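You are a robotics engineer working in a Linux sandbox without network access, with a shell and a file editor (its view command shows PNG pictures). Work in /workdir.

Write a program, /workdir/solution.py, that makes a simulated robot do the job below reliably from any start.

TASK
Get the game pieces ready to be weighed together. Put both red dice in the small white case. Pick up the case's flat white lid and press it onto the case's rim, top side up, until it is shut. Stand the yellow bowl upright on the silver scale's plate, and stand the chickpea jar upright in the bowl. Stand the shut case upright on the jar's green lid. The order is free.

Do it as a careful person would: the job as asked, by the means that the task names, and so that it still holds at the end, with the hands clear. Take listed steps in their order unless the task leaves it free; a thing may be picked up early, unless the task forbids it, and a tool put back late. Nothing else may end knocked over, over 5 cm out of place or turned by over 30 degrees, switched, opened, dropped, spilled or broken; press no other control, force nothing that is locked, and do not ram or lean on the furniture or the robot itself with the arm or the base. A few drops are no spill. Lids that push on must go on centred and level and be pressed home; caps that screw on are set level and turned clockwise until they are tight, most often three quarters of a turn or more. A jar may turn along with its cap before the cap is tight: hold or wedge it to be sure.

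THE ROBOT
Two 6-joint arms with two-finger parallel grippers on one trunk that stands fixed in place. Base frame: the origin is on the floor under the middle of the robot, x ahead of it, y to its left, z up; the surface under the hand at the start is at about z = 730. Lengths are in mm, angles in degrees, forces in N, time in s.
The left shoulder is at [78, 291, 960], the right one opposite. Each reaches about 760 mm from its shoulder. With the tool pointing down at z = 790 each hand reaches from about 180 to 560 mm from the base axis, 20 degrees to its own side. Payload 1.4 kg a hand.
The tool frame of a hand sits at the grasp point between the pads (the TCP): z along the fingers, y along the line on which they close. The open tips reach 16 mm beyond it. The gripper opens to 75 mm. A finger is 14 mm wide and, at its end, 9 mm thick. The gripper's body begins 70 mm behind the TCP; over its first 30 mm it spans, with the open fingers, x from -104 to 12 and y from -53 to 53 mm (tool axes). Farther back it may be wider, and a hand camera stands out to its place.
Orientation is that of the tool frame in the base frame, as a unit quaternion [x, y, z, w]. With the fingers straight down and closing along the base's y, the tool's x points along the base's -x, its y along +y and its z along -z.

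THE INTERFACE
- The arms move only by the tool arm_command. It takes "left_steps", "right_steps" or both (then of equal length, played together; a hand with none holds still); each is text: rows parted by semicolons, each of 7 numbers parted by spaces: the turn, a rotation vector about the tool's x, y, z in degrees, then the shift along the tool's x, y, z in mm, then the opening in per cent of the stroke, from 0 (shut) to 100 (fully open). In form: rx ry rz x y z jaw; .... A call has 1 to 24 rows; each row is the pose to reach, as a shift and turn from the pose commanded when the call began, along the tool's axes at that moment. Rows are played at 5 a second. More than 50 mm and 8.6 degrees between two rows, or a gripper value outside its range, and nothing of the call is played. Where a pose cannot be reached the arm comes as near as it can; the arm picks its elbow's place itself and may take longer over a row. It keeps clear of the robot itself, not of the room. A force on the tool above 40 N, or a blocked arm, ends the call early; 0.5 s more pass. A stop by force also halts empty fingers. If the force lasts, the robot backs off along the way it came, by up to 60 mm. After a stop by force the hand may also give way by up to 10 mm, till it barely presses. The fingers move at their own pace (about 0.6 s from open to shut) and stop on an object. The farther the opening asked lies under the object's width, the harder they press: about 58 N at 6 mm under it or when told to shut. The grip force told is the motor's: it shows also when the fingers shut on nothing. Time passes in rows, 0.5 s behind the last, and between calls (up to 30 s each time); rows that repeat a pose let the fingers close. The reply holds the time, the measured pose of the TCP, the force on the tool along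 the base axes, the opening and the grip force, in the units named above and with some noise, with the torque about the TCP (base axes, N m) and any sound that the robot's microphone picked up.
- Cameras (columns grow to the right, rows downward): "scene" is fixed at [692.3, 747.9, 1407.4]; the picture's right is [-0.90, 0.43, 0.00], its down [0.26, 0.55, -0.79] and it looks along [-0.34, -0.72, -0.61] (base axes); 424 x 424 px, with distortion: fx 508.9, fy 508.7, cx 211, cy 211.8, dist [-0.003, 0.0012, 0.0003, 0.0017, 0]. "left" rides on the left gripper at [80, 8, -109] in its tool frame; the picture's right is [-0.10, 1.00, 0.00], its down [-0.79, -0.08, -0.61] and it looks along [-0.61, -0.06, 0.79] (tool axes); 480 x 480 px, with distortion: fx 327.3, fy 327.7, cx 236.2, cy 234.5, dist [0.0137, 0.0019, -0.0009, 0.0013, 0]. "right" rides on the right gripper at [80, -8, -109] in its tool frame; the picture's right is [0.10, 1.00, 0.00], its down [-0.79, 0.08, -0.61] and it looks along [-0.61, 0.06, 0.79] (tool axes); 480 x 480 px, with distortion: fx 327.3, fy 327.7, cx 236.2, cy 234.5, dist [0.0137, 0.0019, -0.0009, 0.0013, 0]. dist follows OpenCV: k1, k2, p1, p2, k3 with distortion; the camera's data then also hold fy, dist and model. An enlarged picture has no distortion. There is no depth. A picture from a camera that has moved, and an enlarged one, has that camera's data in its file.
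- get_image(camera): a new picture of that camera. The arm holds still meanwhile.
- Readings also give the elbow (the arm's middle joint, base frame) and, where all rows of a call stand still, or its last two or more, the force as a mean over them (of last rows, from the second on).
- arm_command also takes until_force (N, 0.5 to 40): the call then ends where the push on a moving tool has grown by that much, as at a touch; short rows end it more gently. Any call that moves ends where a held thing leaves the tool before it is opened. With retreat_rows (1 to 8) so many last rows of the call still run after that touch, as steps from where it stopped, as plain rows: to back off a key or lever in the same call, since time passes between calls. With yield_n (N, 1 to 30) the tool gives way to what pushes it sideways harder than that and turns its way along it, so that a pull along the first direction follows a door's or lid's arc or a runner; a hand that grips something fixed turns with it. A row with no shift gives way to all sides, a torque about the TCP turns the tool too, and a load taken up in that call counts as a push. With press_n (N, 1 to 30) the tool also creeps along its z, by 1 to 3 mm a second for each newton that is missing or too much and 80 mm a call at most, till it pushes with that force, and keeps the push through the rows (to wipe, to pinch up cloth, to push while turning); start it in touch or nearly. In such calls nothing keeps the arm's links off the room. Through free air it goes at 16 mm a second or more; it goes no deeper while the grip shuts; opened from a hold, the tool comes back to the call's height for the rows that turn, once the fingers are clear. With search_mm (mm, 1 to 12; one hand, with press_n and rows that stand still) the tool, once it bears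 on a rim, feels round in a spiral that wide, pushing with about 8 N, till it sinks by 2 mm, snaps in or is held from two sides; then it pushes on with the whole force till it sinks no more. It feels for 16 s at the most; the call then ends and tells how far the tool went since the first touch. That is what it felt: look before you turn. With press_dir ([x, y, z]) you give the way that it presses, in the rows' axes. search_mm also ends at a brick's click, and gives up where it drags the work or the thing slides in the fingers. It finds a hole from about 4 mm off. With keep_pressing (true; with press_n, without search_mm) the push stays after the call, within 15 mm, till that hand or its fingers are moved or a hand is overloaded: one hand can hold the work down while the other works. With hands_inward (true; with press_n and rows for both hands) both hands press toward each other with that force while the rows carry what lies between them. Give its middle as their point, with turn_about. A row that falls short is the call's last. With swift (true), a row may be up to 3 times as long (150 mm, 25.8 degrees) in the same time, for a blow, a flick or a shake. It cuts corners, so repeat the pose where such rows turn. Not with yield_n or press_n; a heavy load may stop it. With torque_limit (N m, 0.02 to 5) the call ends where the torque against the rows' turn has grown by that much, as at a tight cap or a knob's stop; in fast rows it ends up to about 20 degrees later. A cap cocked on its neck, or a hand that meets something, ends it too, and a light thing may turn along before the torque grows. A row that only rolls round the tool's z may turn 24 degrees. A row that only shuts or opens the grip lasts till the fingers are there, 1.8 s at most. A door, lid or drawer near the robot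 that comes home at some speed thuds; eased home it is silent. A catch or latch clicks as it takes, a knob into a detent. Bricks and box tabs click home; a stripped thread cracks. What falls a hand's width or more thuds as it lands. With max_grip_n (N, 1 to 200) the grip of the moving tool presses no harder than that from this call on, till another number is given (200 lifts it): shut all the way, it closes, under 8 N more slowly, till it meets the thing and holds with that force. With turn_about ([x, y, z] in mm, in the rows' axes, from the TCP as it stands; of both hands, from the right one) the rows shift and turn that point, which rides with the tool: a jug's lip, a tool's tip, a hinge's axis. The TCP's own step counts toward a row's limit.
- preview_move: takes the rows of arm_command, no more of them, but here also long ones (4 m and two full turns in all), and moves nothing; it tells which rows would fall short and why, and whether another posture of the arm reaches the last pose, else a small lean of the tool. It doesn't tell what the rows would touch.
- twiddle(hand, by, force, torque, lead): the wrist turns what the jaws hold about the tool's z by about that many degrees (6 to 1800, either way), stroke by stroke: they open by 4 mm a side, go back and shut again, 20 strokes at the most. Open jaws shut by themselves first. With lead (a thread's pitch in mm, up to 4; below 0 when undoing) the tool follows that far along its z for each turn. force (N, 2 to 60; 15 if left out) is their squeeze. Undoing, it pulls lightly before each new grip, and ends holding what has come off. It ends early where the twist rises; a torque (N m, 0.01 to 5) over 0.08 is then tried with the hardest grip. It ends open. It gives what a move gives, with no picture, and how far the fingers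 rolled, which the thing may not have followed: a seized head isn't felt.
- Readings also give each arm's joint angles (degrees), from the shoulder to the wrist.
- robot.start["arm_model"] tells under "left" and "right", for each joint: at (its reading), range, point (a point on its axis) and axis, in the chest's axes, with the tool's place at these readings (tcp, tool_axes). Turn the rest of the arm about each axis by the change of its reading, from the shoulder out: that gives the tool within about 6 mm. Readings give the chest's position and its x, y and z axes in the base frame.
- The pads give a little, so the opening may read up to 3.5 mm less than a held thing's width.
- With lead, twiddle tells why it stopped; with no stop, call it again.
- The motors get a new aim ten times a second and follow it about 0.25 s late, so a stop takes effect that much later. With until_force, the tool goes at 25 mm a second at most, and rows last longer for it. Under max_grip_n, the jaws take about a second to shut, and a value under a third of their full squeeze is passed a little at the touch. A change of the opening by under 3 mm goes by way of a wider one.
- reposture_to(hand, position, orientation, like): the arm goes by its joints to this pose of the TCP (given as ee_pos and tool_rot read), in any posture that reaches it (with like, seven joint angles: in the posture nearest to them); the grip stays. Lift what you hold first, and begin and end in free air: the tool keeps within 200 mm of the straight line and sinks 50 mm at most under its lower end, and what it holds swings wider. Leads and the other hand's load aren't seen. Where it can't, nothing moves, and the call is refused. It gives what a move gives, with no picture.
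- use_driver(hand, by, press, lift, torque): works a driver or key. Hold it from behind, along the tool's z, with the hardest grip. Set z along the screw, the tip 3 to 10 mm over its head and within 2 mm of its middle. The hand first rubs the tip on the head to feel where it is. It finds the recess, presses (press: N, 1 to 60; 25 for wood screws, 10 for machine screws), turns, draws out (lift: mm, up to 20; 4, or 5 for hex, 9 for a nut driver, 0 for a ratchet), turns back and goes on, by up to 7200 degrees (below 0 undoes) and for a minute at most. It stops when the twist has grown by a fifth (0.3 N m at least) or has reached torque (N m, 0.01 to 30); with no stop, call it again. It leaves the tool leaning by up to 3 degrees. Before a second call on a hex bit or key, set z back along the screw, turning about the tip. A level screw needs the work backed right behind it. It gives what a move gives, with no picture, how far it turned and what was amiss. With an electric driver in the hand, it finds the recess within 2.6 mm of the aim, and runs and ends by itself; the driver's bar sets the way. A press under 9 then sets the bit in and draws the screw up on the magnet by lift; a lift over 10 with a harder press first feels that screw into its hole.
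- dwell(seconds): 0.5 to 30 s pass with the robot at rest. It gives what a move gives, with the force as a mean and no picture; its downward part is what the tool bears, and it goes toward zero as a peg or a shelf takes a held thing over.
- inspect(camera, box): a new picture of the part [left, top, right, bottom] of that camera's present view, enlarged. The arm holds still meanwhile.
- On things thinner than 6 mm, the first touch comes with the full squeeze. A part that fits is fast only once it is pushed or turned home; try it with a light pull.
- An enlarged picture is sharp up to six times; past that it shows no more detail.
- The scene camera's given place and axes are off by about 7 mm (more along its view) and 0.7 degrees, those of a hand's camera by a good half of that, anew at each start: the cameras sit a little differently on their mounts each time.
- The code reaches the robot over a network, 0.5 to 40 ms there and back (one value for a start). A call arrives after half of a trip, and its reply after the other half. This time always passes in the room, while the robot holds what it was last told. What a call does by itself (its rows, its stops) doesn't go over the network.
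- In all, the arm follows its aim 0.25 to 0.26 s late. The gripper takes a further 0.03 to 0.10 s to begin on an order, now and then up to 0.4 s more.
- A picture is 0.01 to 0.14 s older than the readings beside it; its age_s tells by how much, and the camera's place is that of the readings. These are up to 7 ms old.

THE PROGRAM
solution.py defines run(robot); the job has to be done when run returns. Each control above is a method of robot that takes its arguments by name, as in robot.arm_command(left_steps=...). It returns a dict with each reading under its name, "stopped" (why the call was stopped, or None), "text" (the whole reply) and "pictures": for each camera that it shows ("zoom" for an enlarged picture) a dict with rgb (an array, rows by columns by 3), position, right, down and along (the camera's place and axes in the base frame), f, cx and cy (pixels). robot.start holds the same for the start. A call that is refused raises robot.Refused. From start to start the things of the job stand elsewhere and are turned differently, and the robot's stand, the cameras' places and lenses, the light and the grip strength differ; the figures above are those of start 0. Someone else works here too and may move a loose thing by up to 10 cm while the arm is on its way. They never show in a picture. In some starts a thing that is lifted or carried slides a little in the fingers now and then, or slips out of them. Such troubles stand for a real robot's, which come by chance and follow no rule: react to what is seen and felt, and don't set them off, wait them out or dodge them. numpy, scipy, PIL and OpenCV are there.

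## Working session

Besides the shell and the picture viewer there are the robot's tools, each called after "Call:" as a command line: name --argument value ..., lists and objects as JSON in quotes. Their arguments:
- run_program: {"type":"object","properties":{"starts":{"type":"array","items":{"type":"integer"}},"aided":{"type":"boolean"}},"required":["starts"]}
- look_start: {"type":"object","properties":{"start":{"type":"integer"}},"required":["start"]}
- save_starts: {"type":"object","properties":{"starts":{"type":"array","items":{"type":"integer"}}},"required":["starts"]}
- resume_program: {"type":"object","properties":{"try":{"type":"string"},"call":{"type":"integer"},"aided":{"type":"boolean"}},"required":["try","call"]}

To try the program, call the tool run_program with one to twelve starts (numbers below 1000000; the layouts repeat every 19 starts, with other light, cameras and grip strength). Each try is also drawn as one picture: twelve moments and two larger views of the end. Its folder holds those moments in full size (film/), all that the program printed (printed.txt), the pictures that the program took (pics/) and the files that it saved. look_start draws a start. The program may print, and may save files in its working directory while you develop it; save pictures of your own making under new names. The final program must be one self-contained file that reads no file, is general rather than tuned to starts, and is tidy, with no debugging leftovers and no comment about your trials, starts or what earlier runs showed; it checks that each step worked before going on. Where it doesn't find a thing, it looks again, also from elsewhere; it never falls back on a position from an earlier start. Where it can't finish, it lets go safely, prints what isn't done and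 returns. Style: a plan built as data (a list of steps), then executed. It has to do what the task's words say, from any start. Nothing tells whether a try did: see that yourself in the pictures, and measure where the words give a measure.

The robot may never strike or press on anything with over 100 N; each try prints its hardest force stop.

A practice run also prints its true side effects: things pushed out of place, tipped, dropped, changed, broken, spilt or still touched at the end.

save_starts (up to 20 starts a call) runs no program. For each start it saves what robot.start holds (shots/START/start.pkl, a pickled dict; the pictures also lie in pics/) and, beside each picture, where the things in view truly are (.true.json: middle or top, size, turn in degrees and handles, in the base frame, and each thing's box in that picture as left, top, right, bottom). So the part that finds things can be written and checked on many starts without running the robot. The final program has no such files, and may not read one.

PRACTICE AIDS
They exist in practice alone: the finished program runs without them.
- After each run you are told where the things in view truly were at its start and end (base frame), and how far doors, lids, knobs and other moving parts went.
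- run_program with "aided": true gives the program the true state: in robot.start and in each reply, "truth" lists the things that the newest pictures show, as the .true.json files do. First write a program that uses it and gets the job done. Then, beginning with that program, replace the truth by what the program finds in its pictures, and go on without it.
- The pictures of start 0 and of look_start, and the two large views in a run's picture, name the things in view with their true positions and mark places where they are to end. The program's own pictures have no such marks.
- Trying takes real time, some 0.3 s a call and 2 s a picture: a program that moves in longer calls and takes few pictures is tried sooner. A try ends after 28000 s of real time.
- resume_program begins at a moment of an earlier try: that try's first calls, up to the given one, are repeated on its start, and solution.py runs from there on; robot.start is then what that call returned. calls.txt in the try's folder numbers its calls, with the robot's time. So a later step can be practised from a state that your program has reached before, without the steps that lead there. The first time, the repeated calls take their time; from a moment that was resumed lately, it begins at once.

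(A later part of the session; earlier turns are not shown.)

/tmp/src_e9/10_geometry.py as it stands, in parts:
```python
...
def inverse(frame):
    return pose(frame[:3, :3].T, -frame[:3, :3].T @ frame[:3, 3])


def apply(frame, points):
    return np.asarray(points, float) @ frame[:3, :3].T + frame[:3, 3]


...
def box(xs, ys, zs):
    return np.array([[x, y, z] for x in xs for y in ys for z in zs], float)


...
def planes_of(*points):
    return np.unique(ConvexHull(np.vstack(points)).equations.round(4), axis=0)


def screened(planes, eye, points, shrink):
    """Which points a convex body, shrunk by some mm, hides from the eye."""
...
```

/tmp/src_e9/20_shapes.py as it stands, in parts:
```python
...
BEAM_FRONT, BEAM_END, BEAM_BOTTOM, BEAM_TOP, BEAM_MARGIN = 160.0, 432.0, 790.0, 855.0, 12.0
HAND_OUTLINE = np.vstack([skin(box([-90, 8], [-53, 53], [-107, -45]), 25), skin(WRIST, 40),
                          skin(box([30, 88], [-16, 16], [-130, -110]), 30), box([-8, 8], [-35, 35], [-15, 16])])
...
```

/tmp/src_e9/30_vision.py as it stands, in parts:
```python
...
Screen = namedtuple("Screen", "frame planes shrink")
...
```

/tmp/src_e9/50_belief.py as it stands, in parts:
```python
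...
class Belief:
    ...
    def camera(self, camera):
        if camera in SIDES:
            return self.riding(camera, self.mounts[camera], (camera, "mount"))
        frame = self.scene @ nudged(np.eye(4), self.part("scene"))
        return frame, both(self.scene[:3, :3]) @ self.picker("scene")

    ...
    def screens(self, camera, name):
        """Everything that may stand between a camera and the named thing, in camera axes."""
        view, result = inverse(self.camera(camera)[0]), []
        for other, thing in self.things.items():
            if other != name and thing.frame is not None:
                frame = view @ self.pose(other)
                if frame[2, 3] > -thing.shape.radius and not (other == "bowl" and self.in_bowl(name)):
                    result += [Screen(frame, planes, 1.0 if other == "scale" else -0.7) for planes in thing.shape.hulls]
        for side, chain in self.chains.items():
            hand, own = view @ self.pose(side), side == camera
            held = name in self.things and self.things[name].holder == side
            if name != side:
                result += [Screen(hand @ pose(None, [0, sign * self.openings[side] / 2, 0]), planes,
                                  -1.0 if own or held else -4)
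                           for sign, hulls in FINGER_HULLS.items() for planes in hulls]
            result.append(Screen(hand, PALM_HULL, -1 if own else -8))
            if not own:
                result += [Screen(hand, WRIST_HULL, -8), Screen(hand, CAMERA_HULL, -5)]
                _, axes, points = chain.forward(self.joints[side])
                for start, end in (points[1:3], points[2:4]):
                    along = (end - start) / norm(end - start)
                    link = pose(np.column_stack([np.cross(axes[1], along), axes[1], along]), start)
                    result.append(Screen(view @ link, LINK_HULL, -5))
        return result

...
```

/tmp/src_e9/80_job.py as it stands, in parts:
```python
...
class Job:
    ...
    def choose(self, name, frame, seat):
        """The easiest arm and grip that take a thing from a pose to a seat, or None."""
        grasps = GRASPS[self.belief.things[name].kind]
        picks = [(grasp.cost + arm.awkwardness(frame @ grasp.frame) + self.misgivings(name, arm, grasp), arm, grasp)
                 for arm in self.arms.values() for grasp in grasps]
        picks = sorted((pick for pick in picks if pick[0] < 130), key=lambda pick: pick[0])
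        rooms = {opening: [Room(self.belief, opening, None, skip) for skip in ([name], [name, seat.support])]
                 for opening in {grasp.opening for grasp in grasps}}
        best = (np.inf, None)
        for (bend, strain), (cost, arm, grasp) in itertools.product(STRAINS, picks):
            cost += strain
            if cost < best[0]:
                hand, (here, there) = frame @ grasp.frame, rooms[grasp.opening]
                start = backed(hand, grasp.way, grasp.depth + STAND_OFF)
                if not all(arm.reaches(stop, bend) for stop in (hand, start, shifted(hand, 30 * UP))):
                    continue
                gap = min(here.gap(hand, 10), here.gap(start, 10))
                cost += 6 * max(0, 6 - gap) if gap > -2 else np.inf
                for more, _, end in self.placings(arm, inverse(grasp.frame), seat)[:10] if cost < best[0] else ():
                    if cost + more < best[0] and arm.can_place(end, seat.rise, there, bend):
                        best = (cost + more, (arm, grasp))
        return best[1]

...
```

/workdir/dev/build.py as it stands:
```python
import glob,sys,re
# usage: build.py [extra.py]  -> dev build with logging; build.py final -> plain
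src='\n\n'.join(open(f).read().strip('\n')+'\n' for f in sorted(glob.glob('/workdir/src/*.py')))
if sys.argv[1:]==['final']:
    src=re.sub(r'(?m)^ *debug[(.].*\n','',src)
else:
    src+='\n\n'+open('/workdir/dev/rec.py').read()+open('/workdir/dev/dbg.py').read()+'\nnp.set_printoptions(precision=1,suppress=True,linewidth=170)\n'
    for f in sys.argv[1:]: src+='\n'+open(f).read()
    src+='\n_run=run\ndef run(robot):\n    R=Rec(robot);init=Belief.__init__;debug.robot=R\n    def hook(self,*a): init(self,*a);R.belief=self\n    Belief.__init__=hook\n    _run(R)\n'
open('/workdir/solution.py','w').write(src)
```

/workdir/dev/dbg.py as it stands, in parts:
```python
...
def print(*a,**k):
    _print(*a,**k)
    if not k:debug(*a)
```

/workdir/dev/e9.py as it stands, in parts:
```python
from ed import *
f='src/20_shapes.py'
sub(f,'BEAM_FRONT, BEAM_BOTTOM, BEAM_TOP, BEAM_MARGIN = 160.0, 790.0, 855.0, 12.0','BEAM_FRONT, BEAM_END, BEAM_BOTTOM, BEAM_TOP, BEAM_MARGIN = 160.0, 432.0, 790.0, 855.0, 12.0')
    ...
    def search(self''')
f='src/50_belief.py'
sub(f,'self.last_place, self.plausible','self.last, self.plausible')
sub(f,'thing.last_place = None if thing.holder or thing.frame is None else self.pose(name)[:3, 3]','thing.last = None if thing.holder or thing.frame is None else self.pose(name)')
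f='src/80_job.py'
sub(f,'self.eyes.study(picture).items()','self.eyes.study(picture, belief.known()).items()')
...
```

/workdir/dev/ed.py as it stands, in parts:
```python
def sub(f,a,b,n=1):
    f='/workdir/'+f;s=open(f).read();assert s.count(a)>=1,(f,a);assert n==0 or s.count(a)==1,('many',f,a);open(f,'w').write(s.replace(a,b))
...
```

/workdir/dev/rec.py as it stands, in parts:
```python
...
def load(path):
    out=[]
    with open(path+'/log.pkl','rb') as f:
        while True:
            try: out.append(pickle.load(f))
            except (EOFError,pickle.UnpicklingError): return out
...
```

```bash
cd /workdir/dev; cat > e10.py <<'EOF'
from ed import *
sub('src/20_shapes.py','''HAND_OUTLINE = np.vstack(''','''BEAM_HULL = planes_of(box([-200, BEAM_FRONT], [-BEAM_END, BEAM_END], [BEAM_BOTTOM, BEAM_TOP]))
HAND_OUTLINE = np.vstack(''')
sub('src/50_belief.py','''        view, result = inverse(self.camera(camera)[0]), []
        for other''','''        view = inverse(self.camera(camera)[0])
        result = [Screen(view, BEAM_HULL, 0)]
        for other''')
sub('src/80_job.py','''                cost += 6 * max(0, 6 - gap) if gap > -2 else np.inf
''','''                cost += 6 * max(0, 6 - gap) if gap > -2 else np.inf
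                eye = apply(start, self.belief.mounts[arm.side][:3, 3])
                cost += 60 * screened(BEAM_HULL, eye, frame[None, :3, 3], -5)[0]
''')
EOF
python3 e10.py; cd ..; cat dev/dbg.py; cat dev/rec.py; cat dev/t_plan.py; cat dev/t_44.py
```

```text
class Debug:
    robot=None;notes=[];last=(None,0,-1);quiet=False;lines=None
    def __call__(s,*a):
        if s.quiet:return
        if s.lines is None:s.lines=open('debug.txt','w')
        print(*a,file=s.lines,flush=True)
    def note(s,name,v):
        if v is not None:
            f,sh,st=s.last;s.notes.append(f"{name}{'+' if v else '-'}{f.quality if f else 0:.2f}/{sh:.1f}/{st:.0f}")
    def flush(s,p):
        s(f"   #{s.robot.count-1 if s.robot else 0} {p.camera[0]}",' '.join(s.notes));s.notes=[]
    def heard(s,r):
        if r.get('heard'):s('  HEARD',r['heard'])
    def stale(s):
        R=s.robot
        if R is None or 'truth' not in R.start:return
        B=R.belief;key={'die':'dice','lid':'small case lid','case':'small case','jar':'chickpea jar','bowl':'bowl','scale':'kitchen scale'}
        tr=R._r.get_image(camera='scene')['truth']
        for n in B.known():
            c=[t for t in tr if t['name']==key[n.split()[0]]]
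            if c:
                t=min(c,key=lambda t:norm(B.pose(n)[:2,3]-t['centre'][:2]));e=B.pose(n)[:2,3]-t['centre'][:2]
                if (norm(e)>25 and (len(c)==2 or 'die' not in n)) or t['tilt']>8 and 'die' not in n:s('   STALE',n,t['centre'],t['tilt'],e)
    def truth(s,*names):
        R=s.robot
        if R is None or 'truth' not in R.start:return
        B=R.belief;key={'die':'dice','lid':'small case lid','case':'small case','jar':'chickpea jar','bowl':'bowl','scale':'kitchen scale'}
        tr=R._r.get_image(camera='scene')['truth'];out=[]
        for n in names:
            for t in tr:
                if t['name']==key[n.split()[0]]:
                    e=''
                    if n in B.known():
                        f=B.pose(n);h={'jar':54,'case':35.3,'lid':5}.get(n,B.things[n].shape.height/2);e=apply(f,UP*h)-t['centre']
                        if norm(e)>40 and 'die' in n:continue
                        e=f"err {e.round(1)}"
                    out.append(f"{n} {[int(v) for v in t['centre']]} yaw {t['yaw']:.0f} tilt {t['tilt']} {e}")
        s('   TRUTH',' | '.join(out))
debug=Debug()
_print=print
def print(*a,**k):
    _print(*a,**k)
    if not k:debug(*a)
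import time, pickle, cv2, numpy as np
class Rec:
    """Development wrapper that logs every call."""
    def __init__(s,robot):
        s._r=robot; s.start=robot.start; s.Refused=robot.Refused; s.f=open('log.pkl','wb'); s.note=None; s.count=0; s.t0=time.time()
        s._dump('start',{},robot.start)
    def _dump(s,name,k,r):
        r=dict(r); r['pictures']={c:{**p,'rgb':cv2.imencode('.png',p['rgb'])[1]} for c,p in r.get('pictures',{}).items()}
        B=getattr(s,'belief',None)
        if B is not None and r['pictures']:
            r['belief']=dict(state=B.state,spread=B.spread.astype('f8'),joints=B.joints,readings=B.readings,openings=B.openings,payloads=B.payloads,things={n:(t.kind,t.frame,t.holder) for n,t in B.things.items()})
        pickle.dump((name,k,r,s.note),s.f); s.f.flush()
    def __getattr__(s,name):
        if name=='belief':return None
        def call(**k):
            if time.time()-s.t0>2400:raise SystemError('dev time limit')
            r=getattr(s._r,name)(**k); s.count+=bool(r['pictures']); s._dump(name,k,r); return r
        return call
def load(path):
    out=[]
    with open(path+'/log.pkl','rb') as f:
        while True:
            try: out.append(pickle.load(f))
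            except (EOFError,pickle.UnpicklingError): return out
def pic(p):
    return {**p,'rgb':cv2.imdecode(p['rgb'],1)}
from lib import *
import time,json,types
for s in eval(sys.argv[1]):
    st=pickle.load(open(f'/workdir/shots/{s}/start.pkl','rb'));J=Job(types.SimpleNamespace(start=st));B=J.belief;t0=time.time();tr=[]
    for f in glob.glob(f'/workdir/shots/{s}/pics/*.true.json'):
        x=json.load(open(f));tr+=[t for t in (x['things'] if isinstance(x,dict) else x) if not any(t['name']==u['name'] and t.get('centre')==u.get('centre') for u in tr)]
    for n,f in truth_poses(tr).items():B.put(n,f,STANDING);J.ground.append(f[:2,3])
    out=[]
    def go(n,seat):
        c=J.choose(n,B.pose(n),seat)
        if not c:
            for k,rest in enumerate(itertools.islice(J.rests(n),24)):
                c=J.choose(n,J.goals(rest)[0],seat);f=c and J.choose(n,B.pose(n),rest)
                if f:out.append(f'RELAY{k}{f[0].side[0]}{rest.frames[0][:2,3]}');B.put(n,J.goals(rest)[0],STANDING);break
            else:out.append(n+' FAIL');return
        a,g=c;p=a.polar(B.pose(n)@g.frame);h=[h for _,k,h in J.placings(a,inverse(g.frame),seat) if a.reaches(h,10)][0];q=a.polar(h)
        out.append(f"{n}:{a.side[0]} p{60+p[5]:.0f} c{g.cost:.0f} {p[0]:.0f}/{p[3]:.0f}>{q[0]:.0f}/{q[3]:.0f} e{a.chain.solve(h,True)[2]:.0f}")
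    for d in ('die 1','die 2'):go(d,Seat('case',[f@pose(turn(l))@pose(None,-8*UP) for l in [np.zeros(3)]+[a*l for a in np.eye(3)[:2] for l in (-30,-15,15,30)] for f in turned_seats(UP*81,90)],40));B.forget(d)
    go('lid',Seat('case',turned_seats(UP*65,180),50));B.forget('lid');B.things['case'].kind='shut case'
    def so(job,n,sup,shift=0):go(n,Seat(sup,turned_seats(STANDS[n].place+shift,10),STANDS[n].rise));B.put(n,B.pose(sup)@upright(STANDS[n].place+shift,0),STANDING)
    import lib;lib.stand_on=so
    stand_on_plate(J,'bowl','scale');so(J,'jar','bowl');so(J,'case','jar')
    print(s,' | '.join(out),round(time.time()-t0),flush=True)
from lib import *
import lib
J=job_at('019_start44',15);B=J.belief;arm=J.working;print(arm.polar(arm.pose()),B.joints['left'],arm.pose()[:3,3])
leans = [np.zeros(3)] + [axis * lean for axis in np.eye(3)[:2] for lean in (-30, -15, 15, 30)]
seat = Seat('case', [frame @ pose(turn(lean)) @ pose(None, -8 * UP) for lean in leans for frame in turned_seats(UP * (CASE_HEIGHT + 10), 90)], 40)
def travel(goal):
    print('goal',arm.polar(goal),goal[:3,3],arm.chain.solve(goal));room=arm.room();print('gaps',room.gap(arm.pose()),room.gap(goal));start=arm.pose()
    for height in [None,900,950,1000,1075]:
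        corners=[goal] if height is None else [arm.raised(start,height),arm.raised(goal,height),goal];print(height,[arm.polar(c).round() .tolist() for c in corners[:-1]])
        stops=[B.readings['left']]+[B.reading_for('left',c) for c in corners];out=[]
        for a,b in zip(stops,stops[1:]):
            for aim in map(arm.eased,arm.between(a,b,25)):
                j=arm.chain.solve(aim,True);fr=B.hand_at('left',aim,j)[0];o=apply(arm.chain.pose(j),HAND_OUTLINE)
                out.append(f"{room.gap(fr):.0f}{'' if arm.allows(j,3) else '!(%.0f,%.0f)'%(arm.chain.room(j),beam_gap(o))}")
        print('   ',' '.join(out))
    raise SystemExit
arm.travel=travel;J.bring(seat)
```

```bash
cd /workdir; python3 dev/build.py; cd dev; timeout 500 python3 t_plan.py '[0,6]'; cat dg.sh
```

```text
0 die 1:l p100 c5 318/55>457/58 e45 | die 2:l p90 c0 364/7>456/-33 e54 | lid:l p90 c0 482/69>456/-33 e55 | bowl:r p75 c8 426/-16>583/-42 e36 | jar:l p29 c30 567/7>684/2 e58 | case:r p42 c24 434/64>623/4 e55 5
6 die 1:l p110 c40 409/60>395/-76 e81 | die 2:l p90 c0 444/-31>393/-16 e81 | lid:l p90 c8 467/-12>393/-16 e83 | bowl:r p90 c0 308/3>524/-32 e19 | jar:r p42 c24 657/-1>555/3 e93 | case:r p50 c20 496/-9>556/-2 e71 5
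#!/bin/bash
# dg.sh run [from-regex] [lines]
grep -v "^found\|search .*-0\.[0-9]*/[01]\.[0-9]/-1$" /workdir/runs/$1/debug.txt | awk -v p="${2:-put the}" '$0~p{f=1} f' | cut -c1-175 | head -${3:-70}
```

Call:
run_program --starts '[76,77,78,79,80,81,82,83,84,85,86,87]' --aided false

```text
start 76: the program ran to its end; ended at 315 s after 257 calls; force stops 0; side effects: none; picture: runs/021_start76/film.png
truly, at the start (base frame, mm): dice middle [227.0, 29.0, 738.0], turned -3.0 degrees; small case middle [392.0, -15.0, 765.0], turned 104.0 degrees; dice middle [419.0, 227.0, 738.0], turned 85.0 degrees; bowl middle [511.0, -261.0, 758.0], turned -19.0 degrees; kitchen scale pan top [648.0, -68.0, 748.0], turned -135.0 degrees; chickpea jar middle [631.0, 216.0, 784.0], turned -16.0 degrees; chickpea jar lid middle [631.0, 216.0, 834.0], turned -16.0 degrees; small case lid middle [503.0, 107.0, 735.0], turned -135.0 degrees; kitchen scale tare button middle [536.0, -34.0, 749.0], slid to -0.0 (shut 0.0, open 2.0); kitchen scale middle [636.0, -56.0, 739.0], turned -135.0 degrees
truly, at the end (base frame, mm): small case middle [653.0, -68.0, 902.0], turned 27.0 degrees; bowl middle [647.0, -69.0, 776.0], turned -63.0 degrees; kitchen scale pan top [648.0, -68.0, 748.0], turned -135.0 degrees; chickpea jar middle [651.0, -70.0, 809.0], turned -33.0 degrees; chickpea jar lid middle [651.0, -70.0, 859.0], turned -33.0 degrees
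truly, parts that move: kitchen scale tare button slides from 0 (shut) to 2 (open) mm: -0 at the start, -0 to -0 on the way, -0 at the end
put the first die in the case
put the second die in the case
press the lid onto the case
stand the bowl on the scale
stand the jar in the bowl
stand the case on the jar
the job is done

start 77: the program ran to its end; ended at 457 s after 345 calls; force stops 0; side effects: none; picture: runs/021_start77/film.png
truly, at the start (base frame, mm): dice middle [447.0, -85.0, 738.0], turned 146.0 degrees; small case middle [416.0, -215.0, 765.0], turned 162.0 degrees; dice middle [479.0, -16.0, 738.0], turned -151.0 degrees; bowl middle [550.0, -281.0, 758.0], turned 25.0 degrees; kitchen scale pan top [647.0, -21.0, 748.0], turned -90.0 degrees; chickpea jar middle [418.0, 277.0, 784.0], turned 75.0 degrees; chickpea jar lid middle [418.0, 277.0, 834.0], turned 75.0 degrees; small case lid middle [420.0, 0.0, 735.0], turned -90.0 degrees; kitchen scale tare button middle [543.0, -76.0, 749.0], slid to -0.0 (shut 0.0, open 2.0)
truly, at the end (base frame, mm): small case middle [414.0, -216.0, 765.0], turned 162.0 degrees; bowl middle [663.0, -128.0, 769.0], turned 24.0 degrees; kitchen scale pan top [647.0, -21.0, 748.0], turned -90.0 degrees; chickpea jar middle [460.0, -1.0, 784.0], turned 64.0 degrees; chickpea jar lid middle [460.0, -1.0, 834.0], turned 64.0 degrees; small case lid middle [414.0, -216.0, 800.0], turned 162.0 degrees
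truly, parts that move: kitchen scale tare button slides from 0 (shut) to 2 (open) mm: -0 at the start, -0 to -0 on the way, -0 at the end
put the first die in the case
put the second die in the case
press the lid onto the case
stand the bowl on the scale
stand the jar in the bowl
  trouble: stopped in row 4 (left hand): the arm was blocked; the commanded pose is now the measured one
stand the jar in the bowl
  trouble: the bowl is not where it was
  trouble: the jar did not come down where it should
stand the bowl on the scale
  trouble: can't find the bowl
not done: stand the bowl on the scale; stand the jar in the bowl; stand the case on the jar

start 78: the program ran to its end; ended at 347 s after 300 calls; force stops 0; side effects: none; picture: runs/021_start78/film.png
truly, at the start (base frame, mm): dice middle [378.0, -119.0, 738.0], turned 159.0 degrees; small case middle [324.0, -57.0, 765.0], turned 17.0 degrees; dice middle [279.0, 55.0, 738.0], turned 111.0 degrees; bowl middle [453.0, -367.0, 758.0], turned 41.0 degrees; kitchen scale pan top [572.0, -145.0, 748.0], turned -135.0 degrees; chickpea jar middle [462.0, 138.0, 784.0], turned 108.0 degrees; chickpea jar lid middle [462.0, 138.0, 834.0], turned 108.0 degrees; small case lid middle [426.0, 30.0, 735.0], turned -135.0 degrees; kitchen scale tare button middle [460.0, -110.0, 749.0], slid to -0.0 (shut 0.0, open 2.0); kitchen scale middle [559.0, -132.0, 739.0], turned -135.0 degrees
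truly, at the end (base frame, mm): small case middle [580.0, -141.0, 902.0], turned -75.0 degrees; bowl middle [573.0, -143.0, 776.0], turned 102.0 degrees; kitchen scale pan top [572.0, -145.0, 748.0], turned -135.0 degrees; chickpea jar middle [577.0, -143.0, 809.0], turned 80.0 degrees; chickpea jar lid middle [577.0, -143.0, 859.0], turned 80.0 degrees; small case lid middle [580.0, -141.0, 937.0], turned 105.0 degrees
truly, parts that move: kitchen scale tare button slides from 0 (shut) to 2 (open) mm: -0 at the start, -0 to -0 on the way, -0 at the end
put the first die in the case
put the second die in the case
press the lid onto the case
stand the bowl on the scale
stand the jar in the bowl
stand the case on the jar
the job is done

start 79: the program ran to its end; ended at 368 s after 313 calls; force stops 0; side effects: none; picture: runs/021_start79/film.png
truly, at the start (base frame, mm): dice middle [430.0, -49.0, 738.0], turned -94.0 degrees; small case middle [387.0, -28.0, 765.0], turned 31.0 degrees; dice middle [542.0, 229.0, 738.0], turned -114.0 degrees; bowl middle [528.0, -289.0, 758.0], turned -14.0 degrees; kitchen scale pan top [680.0, -37.0, 748.0], turned -135.0 degrees; chickpea jar middle [759.0, 218.0, 784.0], turned 116.0 degrees; chickpea jar lid middle [759.0, 218.0, 834.0], turned 116.0 degrees; small case lid middle [535.0, 139.0, 735.0], turned -135.0 degrees; kitchen scale tare button middle [568.0, -2.0, 749.0], slid to -0.0 (shut 0.0, open 2.0)
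truly, at the end (base frame, mm): small case middle [686.0, -42.0, 902.0], turned 64.0 degrees; bowl middle [681.0, -38.0, 776.0], turned -13.0 degrees; kitchen scale pan top [680.0, -37.0, 748.0], turned -135.0 degrees; chickpea jar middle [685.0, -39.0, 809.0], turned 90.0 degrees; chickpea jar lid middle [685.0, -39.0, 859.0], turned 90.0 degrees
truly, parts that move: kitchen scale tare button slides from 0 (shut) to 2 (open) mm: -0 at the start, -0 to -0 on the way, -0 at the end
put the first die in the case
  trouble: the die 1 is not where it was
put the first die in the case
put the second die in the case
press the lid onto the case
stand the bowl on the scale
stand the jar in the bowl
stand the case on the jar
the job is done

start 80: the program ran to its end; ended at 361 s after 290 calls; force stops 0; side effects: none; picture: runs/021_start80/film.png
truly, at the start (base frame, mm): dice middle [317.0, -65.0, 738.0], turned 2.0 degrees; small case middle [418.0, -25.0, 765.0], turned 77.0 degrees; dice middle [284.0, -26.0, 738.0], turned -169.0 degrees; bowl middle [448.0, -189.0, 758.0], turned -21.0 degrees; kitchen scale pan top [629.0, -88.0, 748.0], turned -135.0 degrees; chickpea jar middle [664.0, 285.0, 784.0], turned -85.0 degrees; chickpea jar lid middle [664.0, 285.0, 834.0], turned -85.0 degrees; kitchen scale tare button middle [517.0, -53.0, 749.0], slid to -0.0 (shut 0.0, open 2.0); small case lid middle [484.0, 88.0, 735.0], turned -135.0 degrees; kitchen scale middle [617.0, -75.0, 739.0], turned -135.0 degrees
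truly, at the end (base frame, mm): small case middle [639.0, -90.0, 902.0], turned 16.0 degrees; bowl middle [631.0, -91.0, 776.0], turned 27.0 degrees; kitchen scale pan top [629.0, -88.0, 748.0], turned -135.0 degrees; chickpea jar middle [634.0, -92.0, 809.0], turned -120.0 degrees; chickpea jar lid middle [634.0, -92.0, 859.0], turned -120.0 degrees
truly, parts that move: kitchen scale tare button slides from 0 (shut) to 2 (open) mm: -0 at the start, -0 to -0 on the way, -0 at the end
put the first die in the case
put the second die in the case
press the lid onto the case
stand the bowl on the scale
stand the jar in the bowl
stand the case on the jar
the job is done

start 81: the program ran to its end; ended at 332 s after 286 calls; force stops 0; side effects: none; picture: runs/021_start81/film.png
truly, at the start (base frame, mm): dice middle [422.0, -190.0, 738.0], turned 121.0 degrees; small case middle [509.0, -198.0, 765.0], turned 179.0 degrees; dice middle [303.0, -24.0, 738.0], turned 161.0 degrees; bowl middle [627.0, -306.0, 758.0], turned 179.0 degrees; kitchen scale pan top [657.0, -15.0, 748.0], turned -90.0 degrees; chickpea jar middle [525.0, 255.0, 784.0], turned 5.0 degrees; chickpea jar lid middle [525.0, 255.0, 834.0], turned 5.0 degrees; small case lid middle [430.0, 6.0, 735.0], turned -90.0 degrees; kitchen scale tare button middle [553.0, -70.0, 749.0], slid to -0.0 (shut 0.0, open 2.0)
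truly, at the end (base frame, mm): small case middle [664.0, -16.0, 902.0], turned -153.0 degrees; bowl middle [660.0, -13.0, 776.0], turned -172.0 degrees; kitchen scale pan top [657.0, -15.0, 748.0], turned -90.0 degrees; chickpea jar middle [663.0, -15.0, 809.0], turned -27.0 degrees; chickpea jar lid middle [663.0, -15.0, 859.0], turned -27.0 degrees
truly, parts that move: kitchen scale tare button slides from 0 (shut) to 2 (open) mm: -0 at the start, -0 to -0 on the way, -0 at the end
put the first die in the case
  trouble: the die 1 is not where it was
put the first die in the case
put the second die in the case
press the lid onto the case
stand the bowl on the scale
stand the jar in the bowl
stand the case on the jar
the job is done

start 82: the program ran to its end; ended at 336 s after 301 calls; force stops 0; side effects: none; picture: runs/021_start82/film.png
truly, at the start (base frame, mm): dice middle [190.0, -87.0, 738.0], turned -41.0 degrees; small case middle [389.0, 81.0, 765.0], turned -140.0 degrees; dice middle [399.0, 11.0, 738.0], turned 19.0 degrees; bowl middle [372.0, -329.0, 758.0], turned 151.0 degrees; kitchen scale pan top [598.0, -132.0, 748.0], turned -135.0 degrees; chickpea jar middle [547.0, 154.0, 784.0], turned 177.0 degrees; chickpea jar lid middle [547.0, 154.0, 834.0], turned 177.0 degrees; kitchen scale tare button middle [485.0, -97.0, 749.0], slid to -0.0 (shut 0.0, open 2.0); small case lid middle [452.0, 43.0, 735.0], turned -135.0 degrees; kitchen scale middle [585.0, -119.0, 739.0], turned -135.0 degrees
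truly, at the end (base frame, mm): small case middle [598.0, -129.0, 902.0], turned -164.0 degrees; bowl middle [594.0, -132.0, 776.0], turned -158.0 degrees; kitchen scale pan top [598.0, -132.0, 748.0], turned -135.0 degrees; chickpea jar middle [596.0, -129.0, 809.0], turned 154.0 degrees; chickpea jar lid middle [596.0, -129.0, 859.0], turned 154.0 degrees
truly, parts that move: kitchen scale tare button slides from 0 (shut) to 2 (open) mm: -0 at the start, -0 to -0 on the way, -0 at the end
put the first die in the case
put the second die in the case
press the lid onto the case
stand the bowl on the scale
stand the jar in the bowl
stand the case on the jar
the job is done

start 83: the program ran to its end; ended at 456 s after 399 calls; force stops 0; side effects: none; picture: runs/021_start83/film.png
truly, at the start (base frame, mm): dice middle [215.0, -120.0, 738.0], turned -105.0 degrees; small case middle [346.0, -30.0, 765.0], turned 20.0 degrees; dice middle [373.0, 45.0, 738.0], turned -160.0 degrees; bowl middle [383.0, -261.0, 758.0], turned 111.0 degrees; kitchen scale pan top [567.0, -102.0, 748.0], turned -135.0 degrees; chickpea jar middle [632.0, 83.0, 784.0], turned -111.0 degrees; chickpea jar lid middle [632.0, 83.0, 834.0], turned -111.0 degrees; small case lid middle [421.0, 74.0, 735.0], turned -135.0 degrees; kitchen scale tare button middle [455.0, -67.0, 749.0], slid to -0.0 (shut 0.0, open 2.0); kitchen scale middle [554.0, -89.0, 739.0], turned -135.0 degrees
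truly, at the end (base frame, mm): small case middle [563.0, -105.0, 902.0], turned 23.0 degrees; bowl middle [567.0, -101.0, 776.0], turned 160.0 degrees; kitchen scale pan top [567.0, -102.0, 748.0], turned -135.0 degrees; chickpea jar middle [566.0, -105.0, 809.0], turned -136.0 degrees; chickpea jar lid middle [566.0, -105.0, 859.0], turned -136.0 degrees
truly, parts that move: kitchen scale tare button slides from 0 (shut) to 2 (open) mm: -0 at the start, -0 to -0 on the way, -0 at the end
put the first die in the case
put the second die in the case
press the lid onto the case
  trouble: the lid did not snap home
press the lid onto the case
stand the bowl on the scale
stand the jar in the bowl
stand the case on the jar
the job is done

start 84: the program ran to its end; ended at 295 s after 268 calls; force stops 0; side effects: none; picture: runs/021_start84/film.png
truly, at the start (base frame, mm): dice middle [251.0, -331.0, 738.0], turned 46.0 degrees; small case middle [399.0, -258.0, 765.0], turned 172.0 degrees; dice middle [364.0, -326.0, 738.0], turned -130.0 degrees; bowl middle [284.0, -533.0, 758.0], turned -66.0 degrees; kitchen scale pan top [485.0, -507.0, 748.0], turned -180.0 degrees; chickpea jar middle [678.0, -184.0, 784.0], turned 93.0 degrees; chickpea jar lid middle [678.0, -184.0, 834.0], turned 93.0 degrees; kitchen scale tare button middle [430.0, -403.0, 749.0], slid to -0.0 (shut 0.0, open 2.0); kitchen scale middle [485.0, -489.0, 739.0], turned -180.0 degrees; small case lid middle [506.0, -280.0, 735.0], turned -180.0 degrees
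truly, at the end (base frame, mm): small case middle [489.0, -508.0, 902.0], turned 151.0 degrees; bowl middle [485.0, -507.0, 776.0], turned -34.0 degrees; kitchen scale pan top [485.0, -507.0, 748.0], turned -180.0 degrees; chickpea jar middle [488.0, -509.0, 809.0], turned 57.0 degrees; chickpea jar lid middle [488.0, -509.0, 859.0], turned 57.0 degrees; small case lid middle [489.0, -508.0, 937.0], turned 151.0 degrees; kitchen scale tare button middle [430.0, -403.0, 749.0], slid to -0.0 (shut 0.0, open 2.0); kitchen scale middle [485.0, -489.0, 739.0], turned -180.0 degrees
truly, parts that move: kitchen scale tare button slides from 0 (shut) to 2 (open) mm: -0 at the start, -0 to -0 on the way, -0 at the end
put the first die in the case
put the second die in the case
press the lid onto the case
stand the bowl on the scale
  trouble: the bowl is not where it was
stand the bowl on the scale
stand the jar in the bowl
stand the case on the jar
the job is done

start 85: the program ran to its end; ended at 286 s after 260 calls; force stops 0; side effects: none; picture: runs/021_start85/film.png
truly, at the start (base frame, mm): dice middle [377.0, -160.0, 738.0], turned -32.0 degrees; small case middle [467.0, -202.0, 765.0], turned -20.0 degrees; dice middle [533.0, -185.0, 738.0], turned -41.0 degrees; bowl middle [188.0, -518.0, 758.0], turned -77.0 degrees; kitchen scale pan top [539.0, -507.0, 748.0], turned -180.0 degrees; chickpea jar middle [716.0, -175.0, 784.0], turned 64.0 degrees; chickpea jar lid middle [716.0, -175.0, 834.0], turned 64.0 degrees; kitchen scale tare button middle [484.0, -403.0, 749.0], slid to -0.0 (shut 0.0, open 2.0); small case lid middle [560.0, -280.0, 735.0], turned -180.0 degrees; kitchen scale middle [539.0, -489.0, 739.0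], turned -180.0 degrees
truly, at the end (base frame, mm): small case middle [537.0, -509.0, 902.0], turned -19.0 degrees; bowl middle [536.0, -508.0, 776.0], turned -72.0 degrees; kitchen scale pan top [539.0, -507.0, 748.0], turned -180.0 degrees; chickpea jar middle [537.0, -508.0, 809.0], turned 25.0 degrees; chickpea jar lid middle [537.0, -508.0, 859.0], turned 25.0 degrees; small case lid middle [537.0, -509.0, 937.0], turned 160.0 degrees; kitchen scale tare button middle [484.0, -403.0, 749.0], slid to -0.0 (shut 0.0, open 2.0); kitchen scale middle [539.0, -489.0, 739.0], turned -180.0 degrees
truly, parts that move: kitchen scale tare button slides from 0 (shut) to 2 (open) mm: -0 at the start, -0 to -0 on the way, -0 at the end
put the first die in the case
put the second die in the case
press the lid onto the case
stand the bowl on the scale
stand the jar in the bowl
stand the case on the jar
the job is done

start 86: the program ran to its end; ended at 318 s after 283 calls; force stops 0; side effects: none; picture: runs/021_start86/film.png
truly, at the start (base frame, mm): dice middle [362.0, -39.0, 738.0], turned -152.0 degrees; small case middle [409.0, -171.0, 765.0], turned 26.0 degrees; dice middle [278.0, -121.0, 738.0], turned -131.0 degrees; bowl middle [649.0, -185.0, 758.0], turned 8.0 degrees; kitchen scale pan top [607.0, 3.0, 748.0], turned -90.0 degrees; chickpea jar middle [472.0, 169.0, 784.0], turned -74.0 degrees; chickpea jar lid middle [472.0, 169.0, 834.0], turned -74.0 degrees; small case lid middle [380.0, 24.0, 735.0], turned -90.0 degrees; kitchen scale tare button middle [503.0, -52.0, 749.0], slid to -0.0 (shut 0.0, open 2.0); kitchen scale middle [589.0, 3.0, 739.0], turned -90.0 degrees
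truly, at the end (base frame, mm): bowl middle [606.0, 0.0, 776.0], turned 29.0 degrees; chickpea jar middle [603.0, 1.0, 809.0], turned -91.0 degrees; chickpea jar lid middle [603.0, 1.0, 859.0], turned -91.0 degrees
truly, parts that move: kitchen scale tare button slides from 0 (shut) to 2 (open) mm: -0 at the start, -0 to -0 on the way, -0 at the end
put the first die in the case
put the second die in the case
press the lid onto the case
stand the bowl on the scale
  trouble: the bowl is not where it was
stand the bowl on the scale
stand the jar in the bowl
stand the case on the jar
the job is done

start 87: the program ran to its end; ended at 305 s after 273 calls; force stops 0; side effects: none; picture: runs/021_start87/film.png
truly, at the start (base frame, mm): dice middle [413.0, -124.0, 738.0], turned 162.0 degrees; small case middle [363.0, -148.0, 765.0], turned -40.0 degrees; dice middle [340.0, -25.0, 738.0], turned -100.0 degrees; bowl middle [415.0, -385.0, 758.0], turned -93.0 degrees; kitchen scale pan top [648.0, -183.0, 748.0], turned -135.0 degrees; chickpea jar middle [473.0, 93.0, 784.0], turned -125.0 degrees; chickpea jar lid middle [473.0, 93.0, 834.0], turned -126.0 degrees; small case lid middle [503.0, -8.0, 735.0], turned -135.0 degrees; kitchen scale tare button middle [536.0, -148.0, 749.0], slid to -0.0 (shut 0.0, open 2.0); kitchen scale middle [636.0, -170.0, 739.0], turned -135.0 degrees
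truly, at the end (base frame, mm): dice middle [657.0, -168.0, 878.0], turned -149.0 degrees; small case middle [657.0, -179.0, 902.0], turned -74.0 degrees; dice middle [663.0, -187.0, 878.0], turned -156.0 degrees; bowl middle [647.0, -180.0, 776.0], turned 8.0 degrees; kitchen scale pan top [648.0, -183.0, 748.0], turned -135.0 degrees; chickpea jar middle [650.0, -179.0, 809.0], turned -162.0 degrees; chickpea jar lid middle [650.0, -179.0, 859.0], turned -162.0 degrees
truly, parts that move: kitchen scale tare button slides from 0 (shut) to 2 (open) mm: -0 at the start, -0 to -0 on the way, -0 at the end
put the first die in the case
  trouble: the die 1 is not where it was
put the first die in the case
put the second die in the case
press the lid onto the case
stand the bowl on the scale
stand the jar in the bowl
stand the case on the jar
the job is done
```

```bash
cd /workdir; dev/dg.sh 021_start77 "stand the bowl" 110
```

```text
stand the bowl on the scale
pick bowl right [476.   -6.2 778.3  -7.3  17.   -0.   -0. ]
   #55 r bowl+0.98/0.5/1
   #56 r bowl+0.98/0.6/2
  at grasp [-0.7 -0.3 -1.3 -0.1  0.2  0. ] [-0.4 -0.7  1.4]
  width 3.8
   #57 r bowl+0.92/0.5/3
   #58 r scale+0.77/0.8/1 bowl+0.70/0.5/5
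   #59 s scale+0.91/0.9/2 bowl+0.96/0.9/15
   #60 r bowl+0.78/0.5/2
   lower 10 [ 0.3  0.7  0.   0.  -0.2 -0. ] [-5.6 -1.5  0. ]
   bear 2 4.5 [-0.8 -0.9  3.2] ['snap']
   #61 r bowl+0.91/0.5/0
   #62 s scale+0.92/0.9/2 bowl+0.97/1.0/6
  stands [-4.8  2.3 -0.9] 0.6
   #63 s scale+0.80/0.9/5 bowl+0.97/1.0/1 jar+0.86/1.0/1 case+0.69/1.0/2
stand the jar in the bowl
pick jar left [355.8  -3.7 837.1 -25.7   0.  -31.   -0. ]
   #64 l scale+0.68/0.8/7 bowl-0.39/0.8/-1 jar+0.72/0.8/20
   #65 l scale+0.68/0.8/1 bowl-0.45/0.6/-1 jar+0.74/0.8/13
  at grasp [-0.9 -0.4 -0.8 -0.1  0.1  0. ] [-1.6  0.3  1.9]
  width 55.7
   #66 l scale+0.60/0.8/2 jar+0.92/0.7/6
   #67 l jar+0.89/0.6/1
   #68 s bowl+0.70/0.6/1
  trouble: stopped in row 4 (left hand): the arm was blocked; the commanded pose is now the measured one
   #69 s scale+0.75/0.7/4 bowl-0.02/0.8/-1 case+1.00/0.3/0
   #70 s bowl-0.03/0.8/-1 (again)-0.08/0.8/-1
   #71 s bowl-0.04/0.8/-1 (again)-0.07/0.8/-1
stand the jar in the bowl
   #72 l bowl-0.33/0.5/-1 jar+0.95/0.6/1
   #73 l bowl-0.12/0.5/-1 (again)-0.30/0.5/-1
   #74 s bowl-0.02/0.6/-1 (again)-0.21/0.6/-1
  trouble: the bowl is not where it was
   #75 s scale+0.71/0.3/6
   #76 l jar+0.97/0.6/0
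   #77 l bowl-0.29/0.5/-1 (again)-0.29/0.5/-1
   #79 s scale+0.72/0.3/5
   #80 s bowl-0.02/0.6/-1 (again)-0.19/0.6/-1
   #82 r 
   #83 s scale+0.77/1.0/8 jar+0.77/0.7/20 case+0.71/1.0/1
   #84 s bowl-0.02/1.0/-1 (again)-0.20/1.0/-1
   #85 r scale+0.64/0.9/6 case+0.71/1.0/4
   #87 r case-0.49/1.0/-1
   #90 r scale+0.75/0.8/3 case+0.51/1.0/2
   #91 r 
   #92 r scale+0.61/0.7/1
   #93 r bowl-0.03/0.7/-1 (again)-0.02/0.7/-1
   #97 r scale+0.68/1.0/1
   #98 r bowl-0.00/0.8/-1 (again)-0.03/0.8/-1
   #100 s 
   #101 l jar+0.95/0.6/1
   lower 4 [ -6.7   5.9 -20.8   1.5   2.    0.1] [-3.8  3.5  9.8]
   bear 0 0.0 [-3.8  3.5  9.8] []
  trouble: the jar did not come down where it should
stand the bowl on the scale
   #102 l jar+0.93/0.6/0
   #103 l bowl-0.16/0.6/-1 (again)-0.16/0.6/-1
   #104 s scale+0.77/1.0/8 jar+0.56/0.4/13
   #105 s bowl-0.02/1.0/-1 (again)-0.17/1.0/-1
   #106 r 
   #107 s scale+0.79/1.0/8 jar+0.90/0.8/5 case+0.69/1.0/1
   #108 s bowl-0.02/1.0/-1 (again)-0.22/1.0/-1
   #109 r scale+0.62/0.9/4 case-0.42/1.0/-1
   #112 r case-0.44/1.0/-1
   #115 r scale+0.80/0.8/5 case-0.35/1.0/-1
   #116 r 
   #117 r scale+0.59/0.7/1
   #118 r bowl-0.05/0.7/-1 (again)-0.05/0.7/-1
   #123 r scale+0.66/1.0/1
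   #124 r bowl-0.03/0.8/-1 (again)-0.00/0.8/-1
   #126 s jar+0.71/0.4/13
   #127 l jar+0.89/0.7/4 case+0.85/0.3/12
   lower 9 [-2.2  1.1 -2.2  0.5  0.6  0. ] [-2.   0.6  2. ]
   bear 1 0.4 [-0.7  0.8  3.4] []
   #128 l scale+0.78/0.5/6 jar+0.89/1.0/6
   #129 l 
   #130 l jar+0.93/0.6/5
   #131 l 
   #132 l 
   #133 l scale+0.68/0.9/6 jar+0.95/0.9/2 case+0.78/1.0/5
   #134 l bowl-0.00/0.8/-1 (again)-0.01/0.8/-1
  trouble: can't find the bowl
   #136 s scale+0.76/1.0/9 jar+0.77/1.0/4 case+0.71/1.0/2
not done: stand the bowl on the scale; stand the jar in the bowl; stand the case on the jar
```

View /workdir/runs/021_start77/film.png

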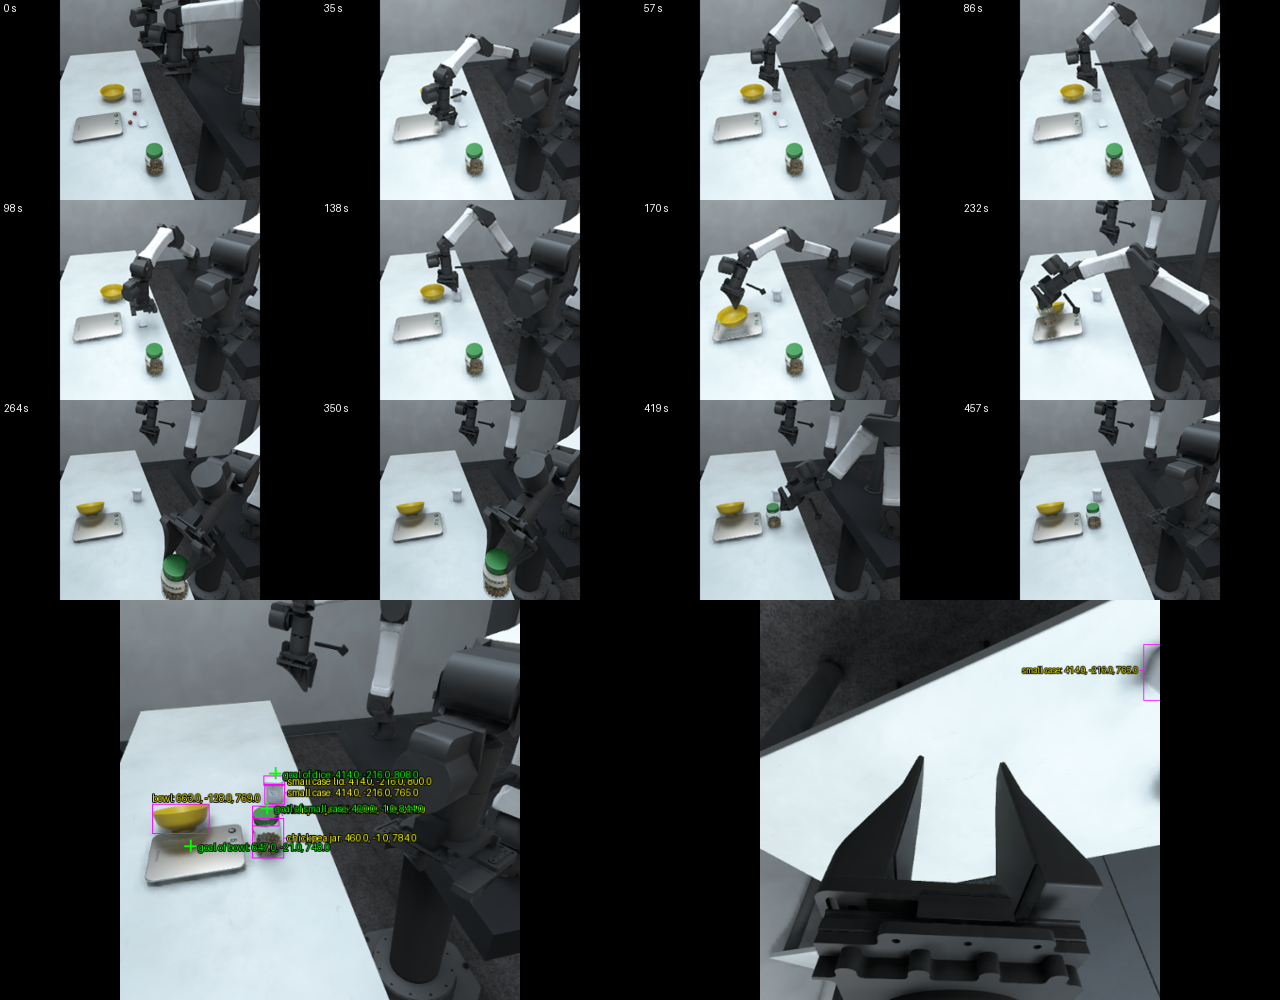

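View /workdir/runs/021_start86/film.png

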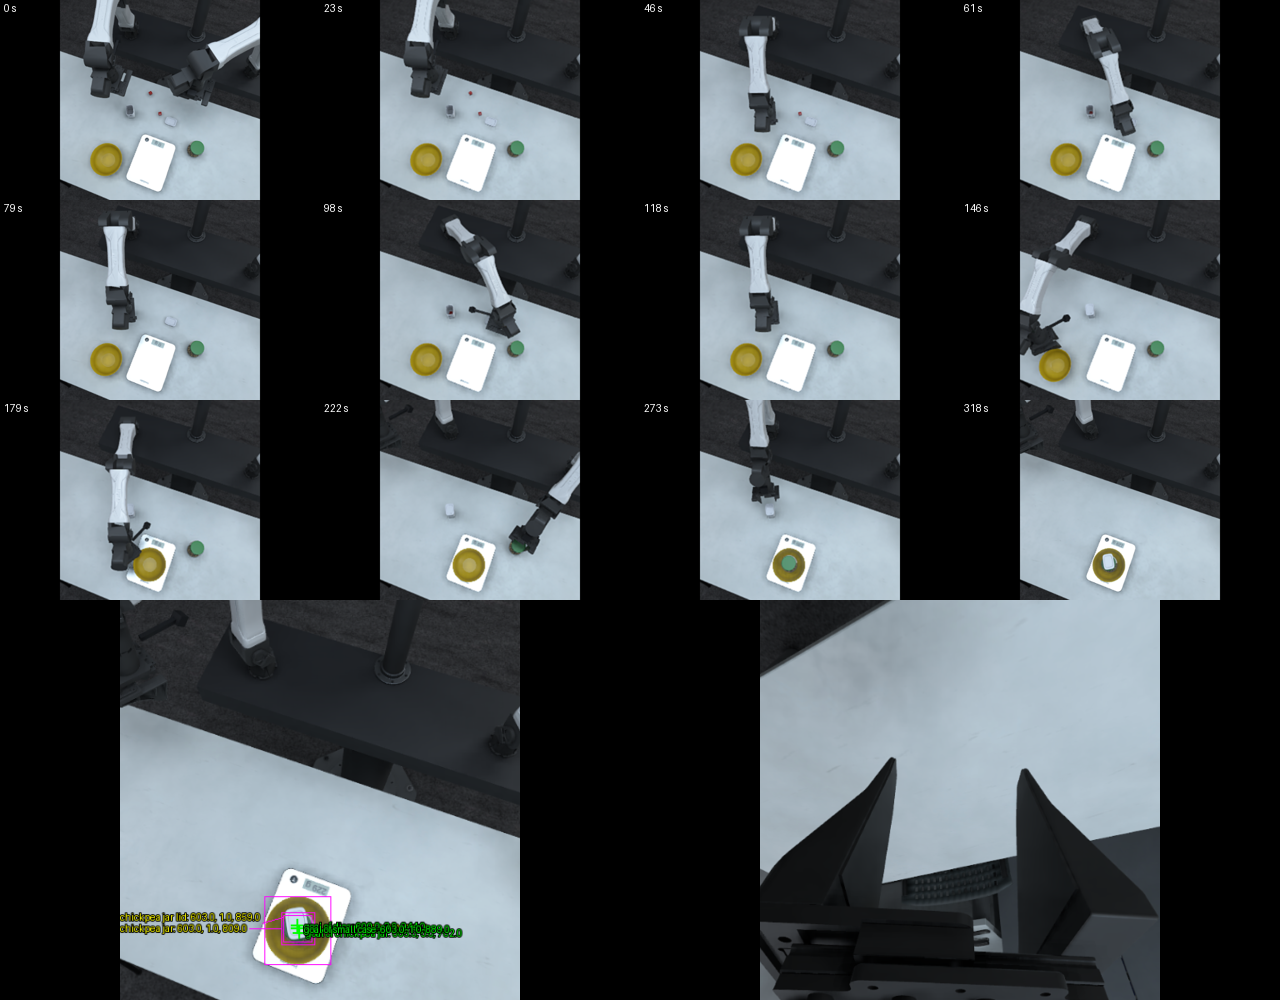

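```bash
cd /workdir/dev; cat calls.py t_aim.py; grep -n "" ../runs/021_start77/calls.txt | sed -n '1,3p'; python3 - <<'EOF'
from lib import *
L=load('/workdir/runs/021_start77');c=0
for i,(n,k,r,_) in enumerate(L[1:],1):
    if r['pictures']:
        if 64<=c<=72:print(i,c,n,k.get('camera'))
        c+=1
EOF
```

```text
from lib import *
# calls.py run first last : the calls of a run, briefly
L=load('/workdir/runs/'+sys.argv[1]);n=0
a,b=(int(sys.argv[2]),int(sys.argv[3])) if len(sys.argv)>2 else (0,10**6)
for i,(name,k,r,_) in enumerate(L):
    if i and r['pictures']:n+=1
    bad='out of reach' in r.get('text','') or r.get('stopped')
    if len(sys.argv)<=2:
        if bad and i:print(i,[ (s,len(v.split(';'))) for s,v in k.items() if 'steps' in s],r['stopped'],r['text'][:420].replace('\n',' '))
    elif a<=i<=b:
        if name!='arm_command':print(i,name,k.get('camera'),'#',n-1);continue
        side='left' if 'left_steps' in k else 'right';rows=k[side+'_steps'].split(';')
        print(i,side[0],len(rows),'|',rows[-1],'|',np.array(r[side+'_ee_pos']),np.array(r[side+'_ft_force']),r[side+'_gripper_width'],np.array(r[side+'_joint angles'])[MOVING].round(),'BAD' if bad else '')
from lib import *
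# t_aim.py run first last: joint angles of the commanded rows
L=load('/workdir/runs/'+sys.argv[1]);st=decoded(L[0][2]);B=Belief(st,{});aim=dict(B.readings);a,b=int(sys.argv[2]),int(sys.argv[3])
for i,(name,k,r,_) in enumerate(L):
    if name!='arm_command':continue
    s='left' if 'left_steps' in k else 'right';rows=np.array([x.split() for x in k[s+'_steps'].split(';')],float);B.read(r)
    A=[aim[s]@pose(turn(x[:3]),x[3:6]) for x in rows]
    if a<=i<=b:
        print(i,s,'now',B.joints[s],B.readings[s][:3,3],r['stopped'] and r['stopped'][:18])
        if r['stopped'] or a==b:
            for x in A:print('      ',x[:3,3].round(),B.chains[s].solve(x,True).round())
    aim[s]=B.readings[s] if r['stopped'] or 'out of reach' in r['text'] else A[-1]
1:1 1.6 s inspect
2:2 3.2 s inspect
3:3 7.3 s inspect
190 64 get_image left
193 65 get_image left
201 66 get_image left
203 67 get_image left
204 68 inspect scene
210 69 get_image scene
211 70 inspect scene
212 71 inspect scene
214 72 get_image left
```

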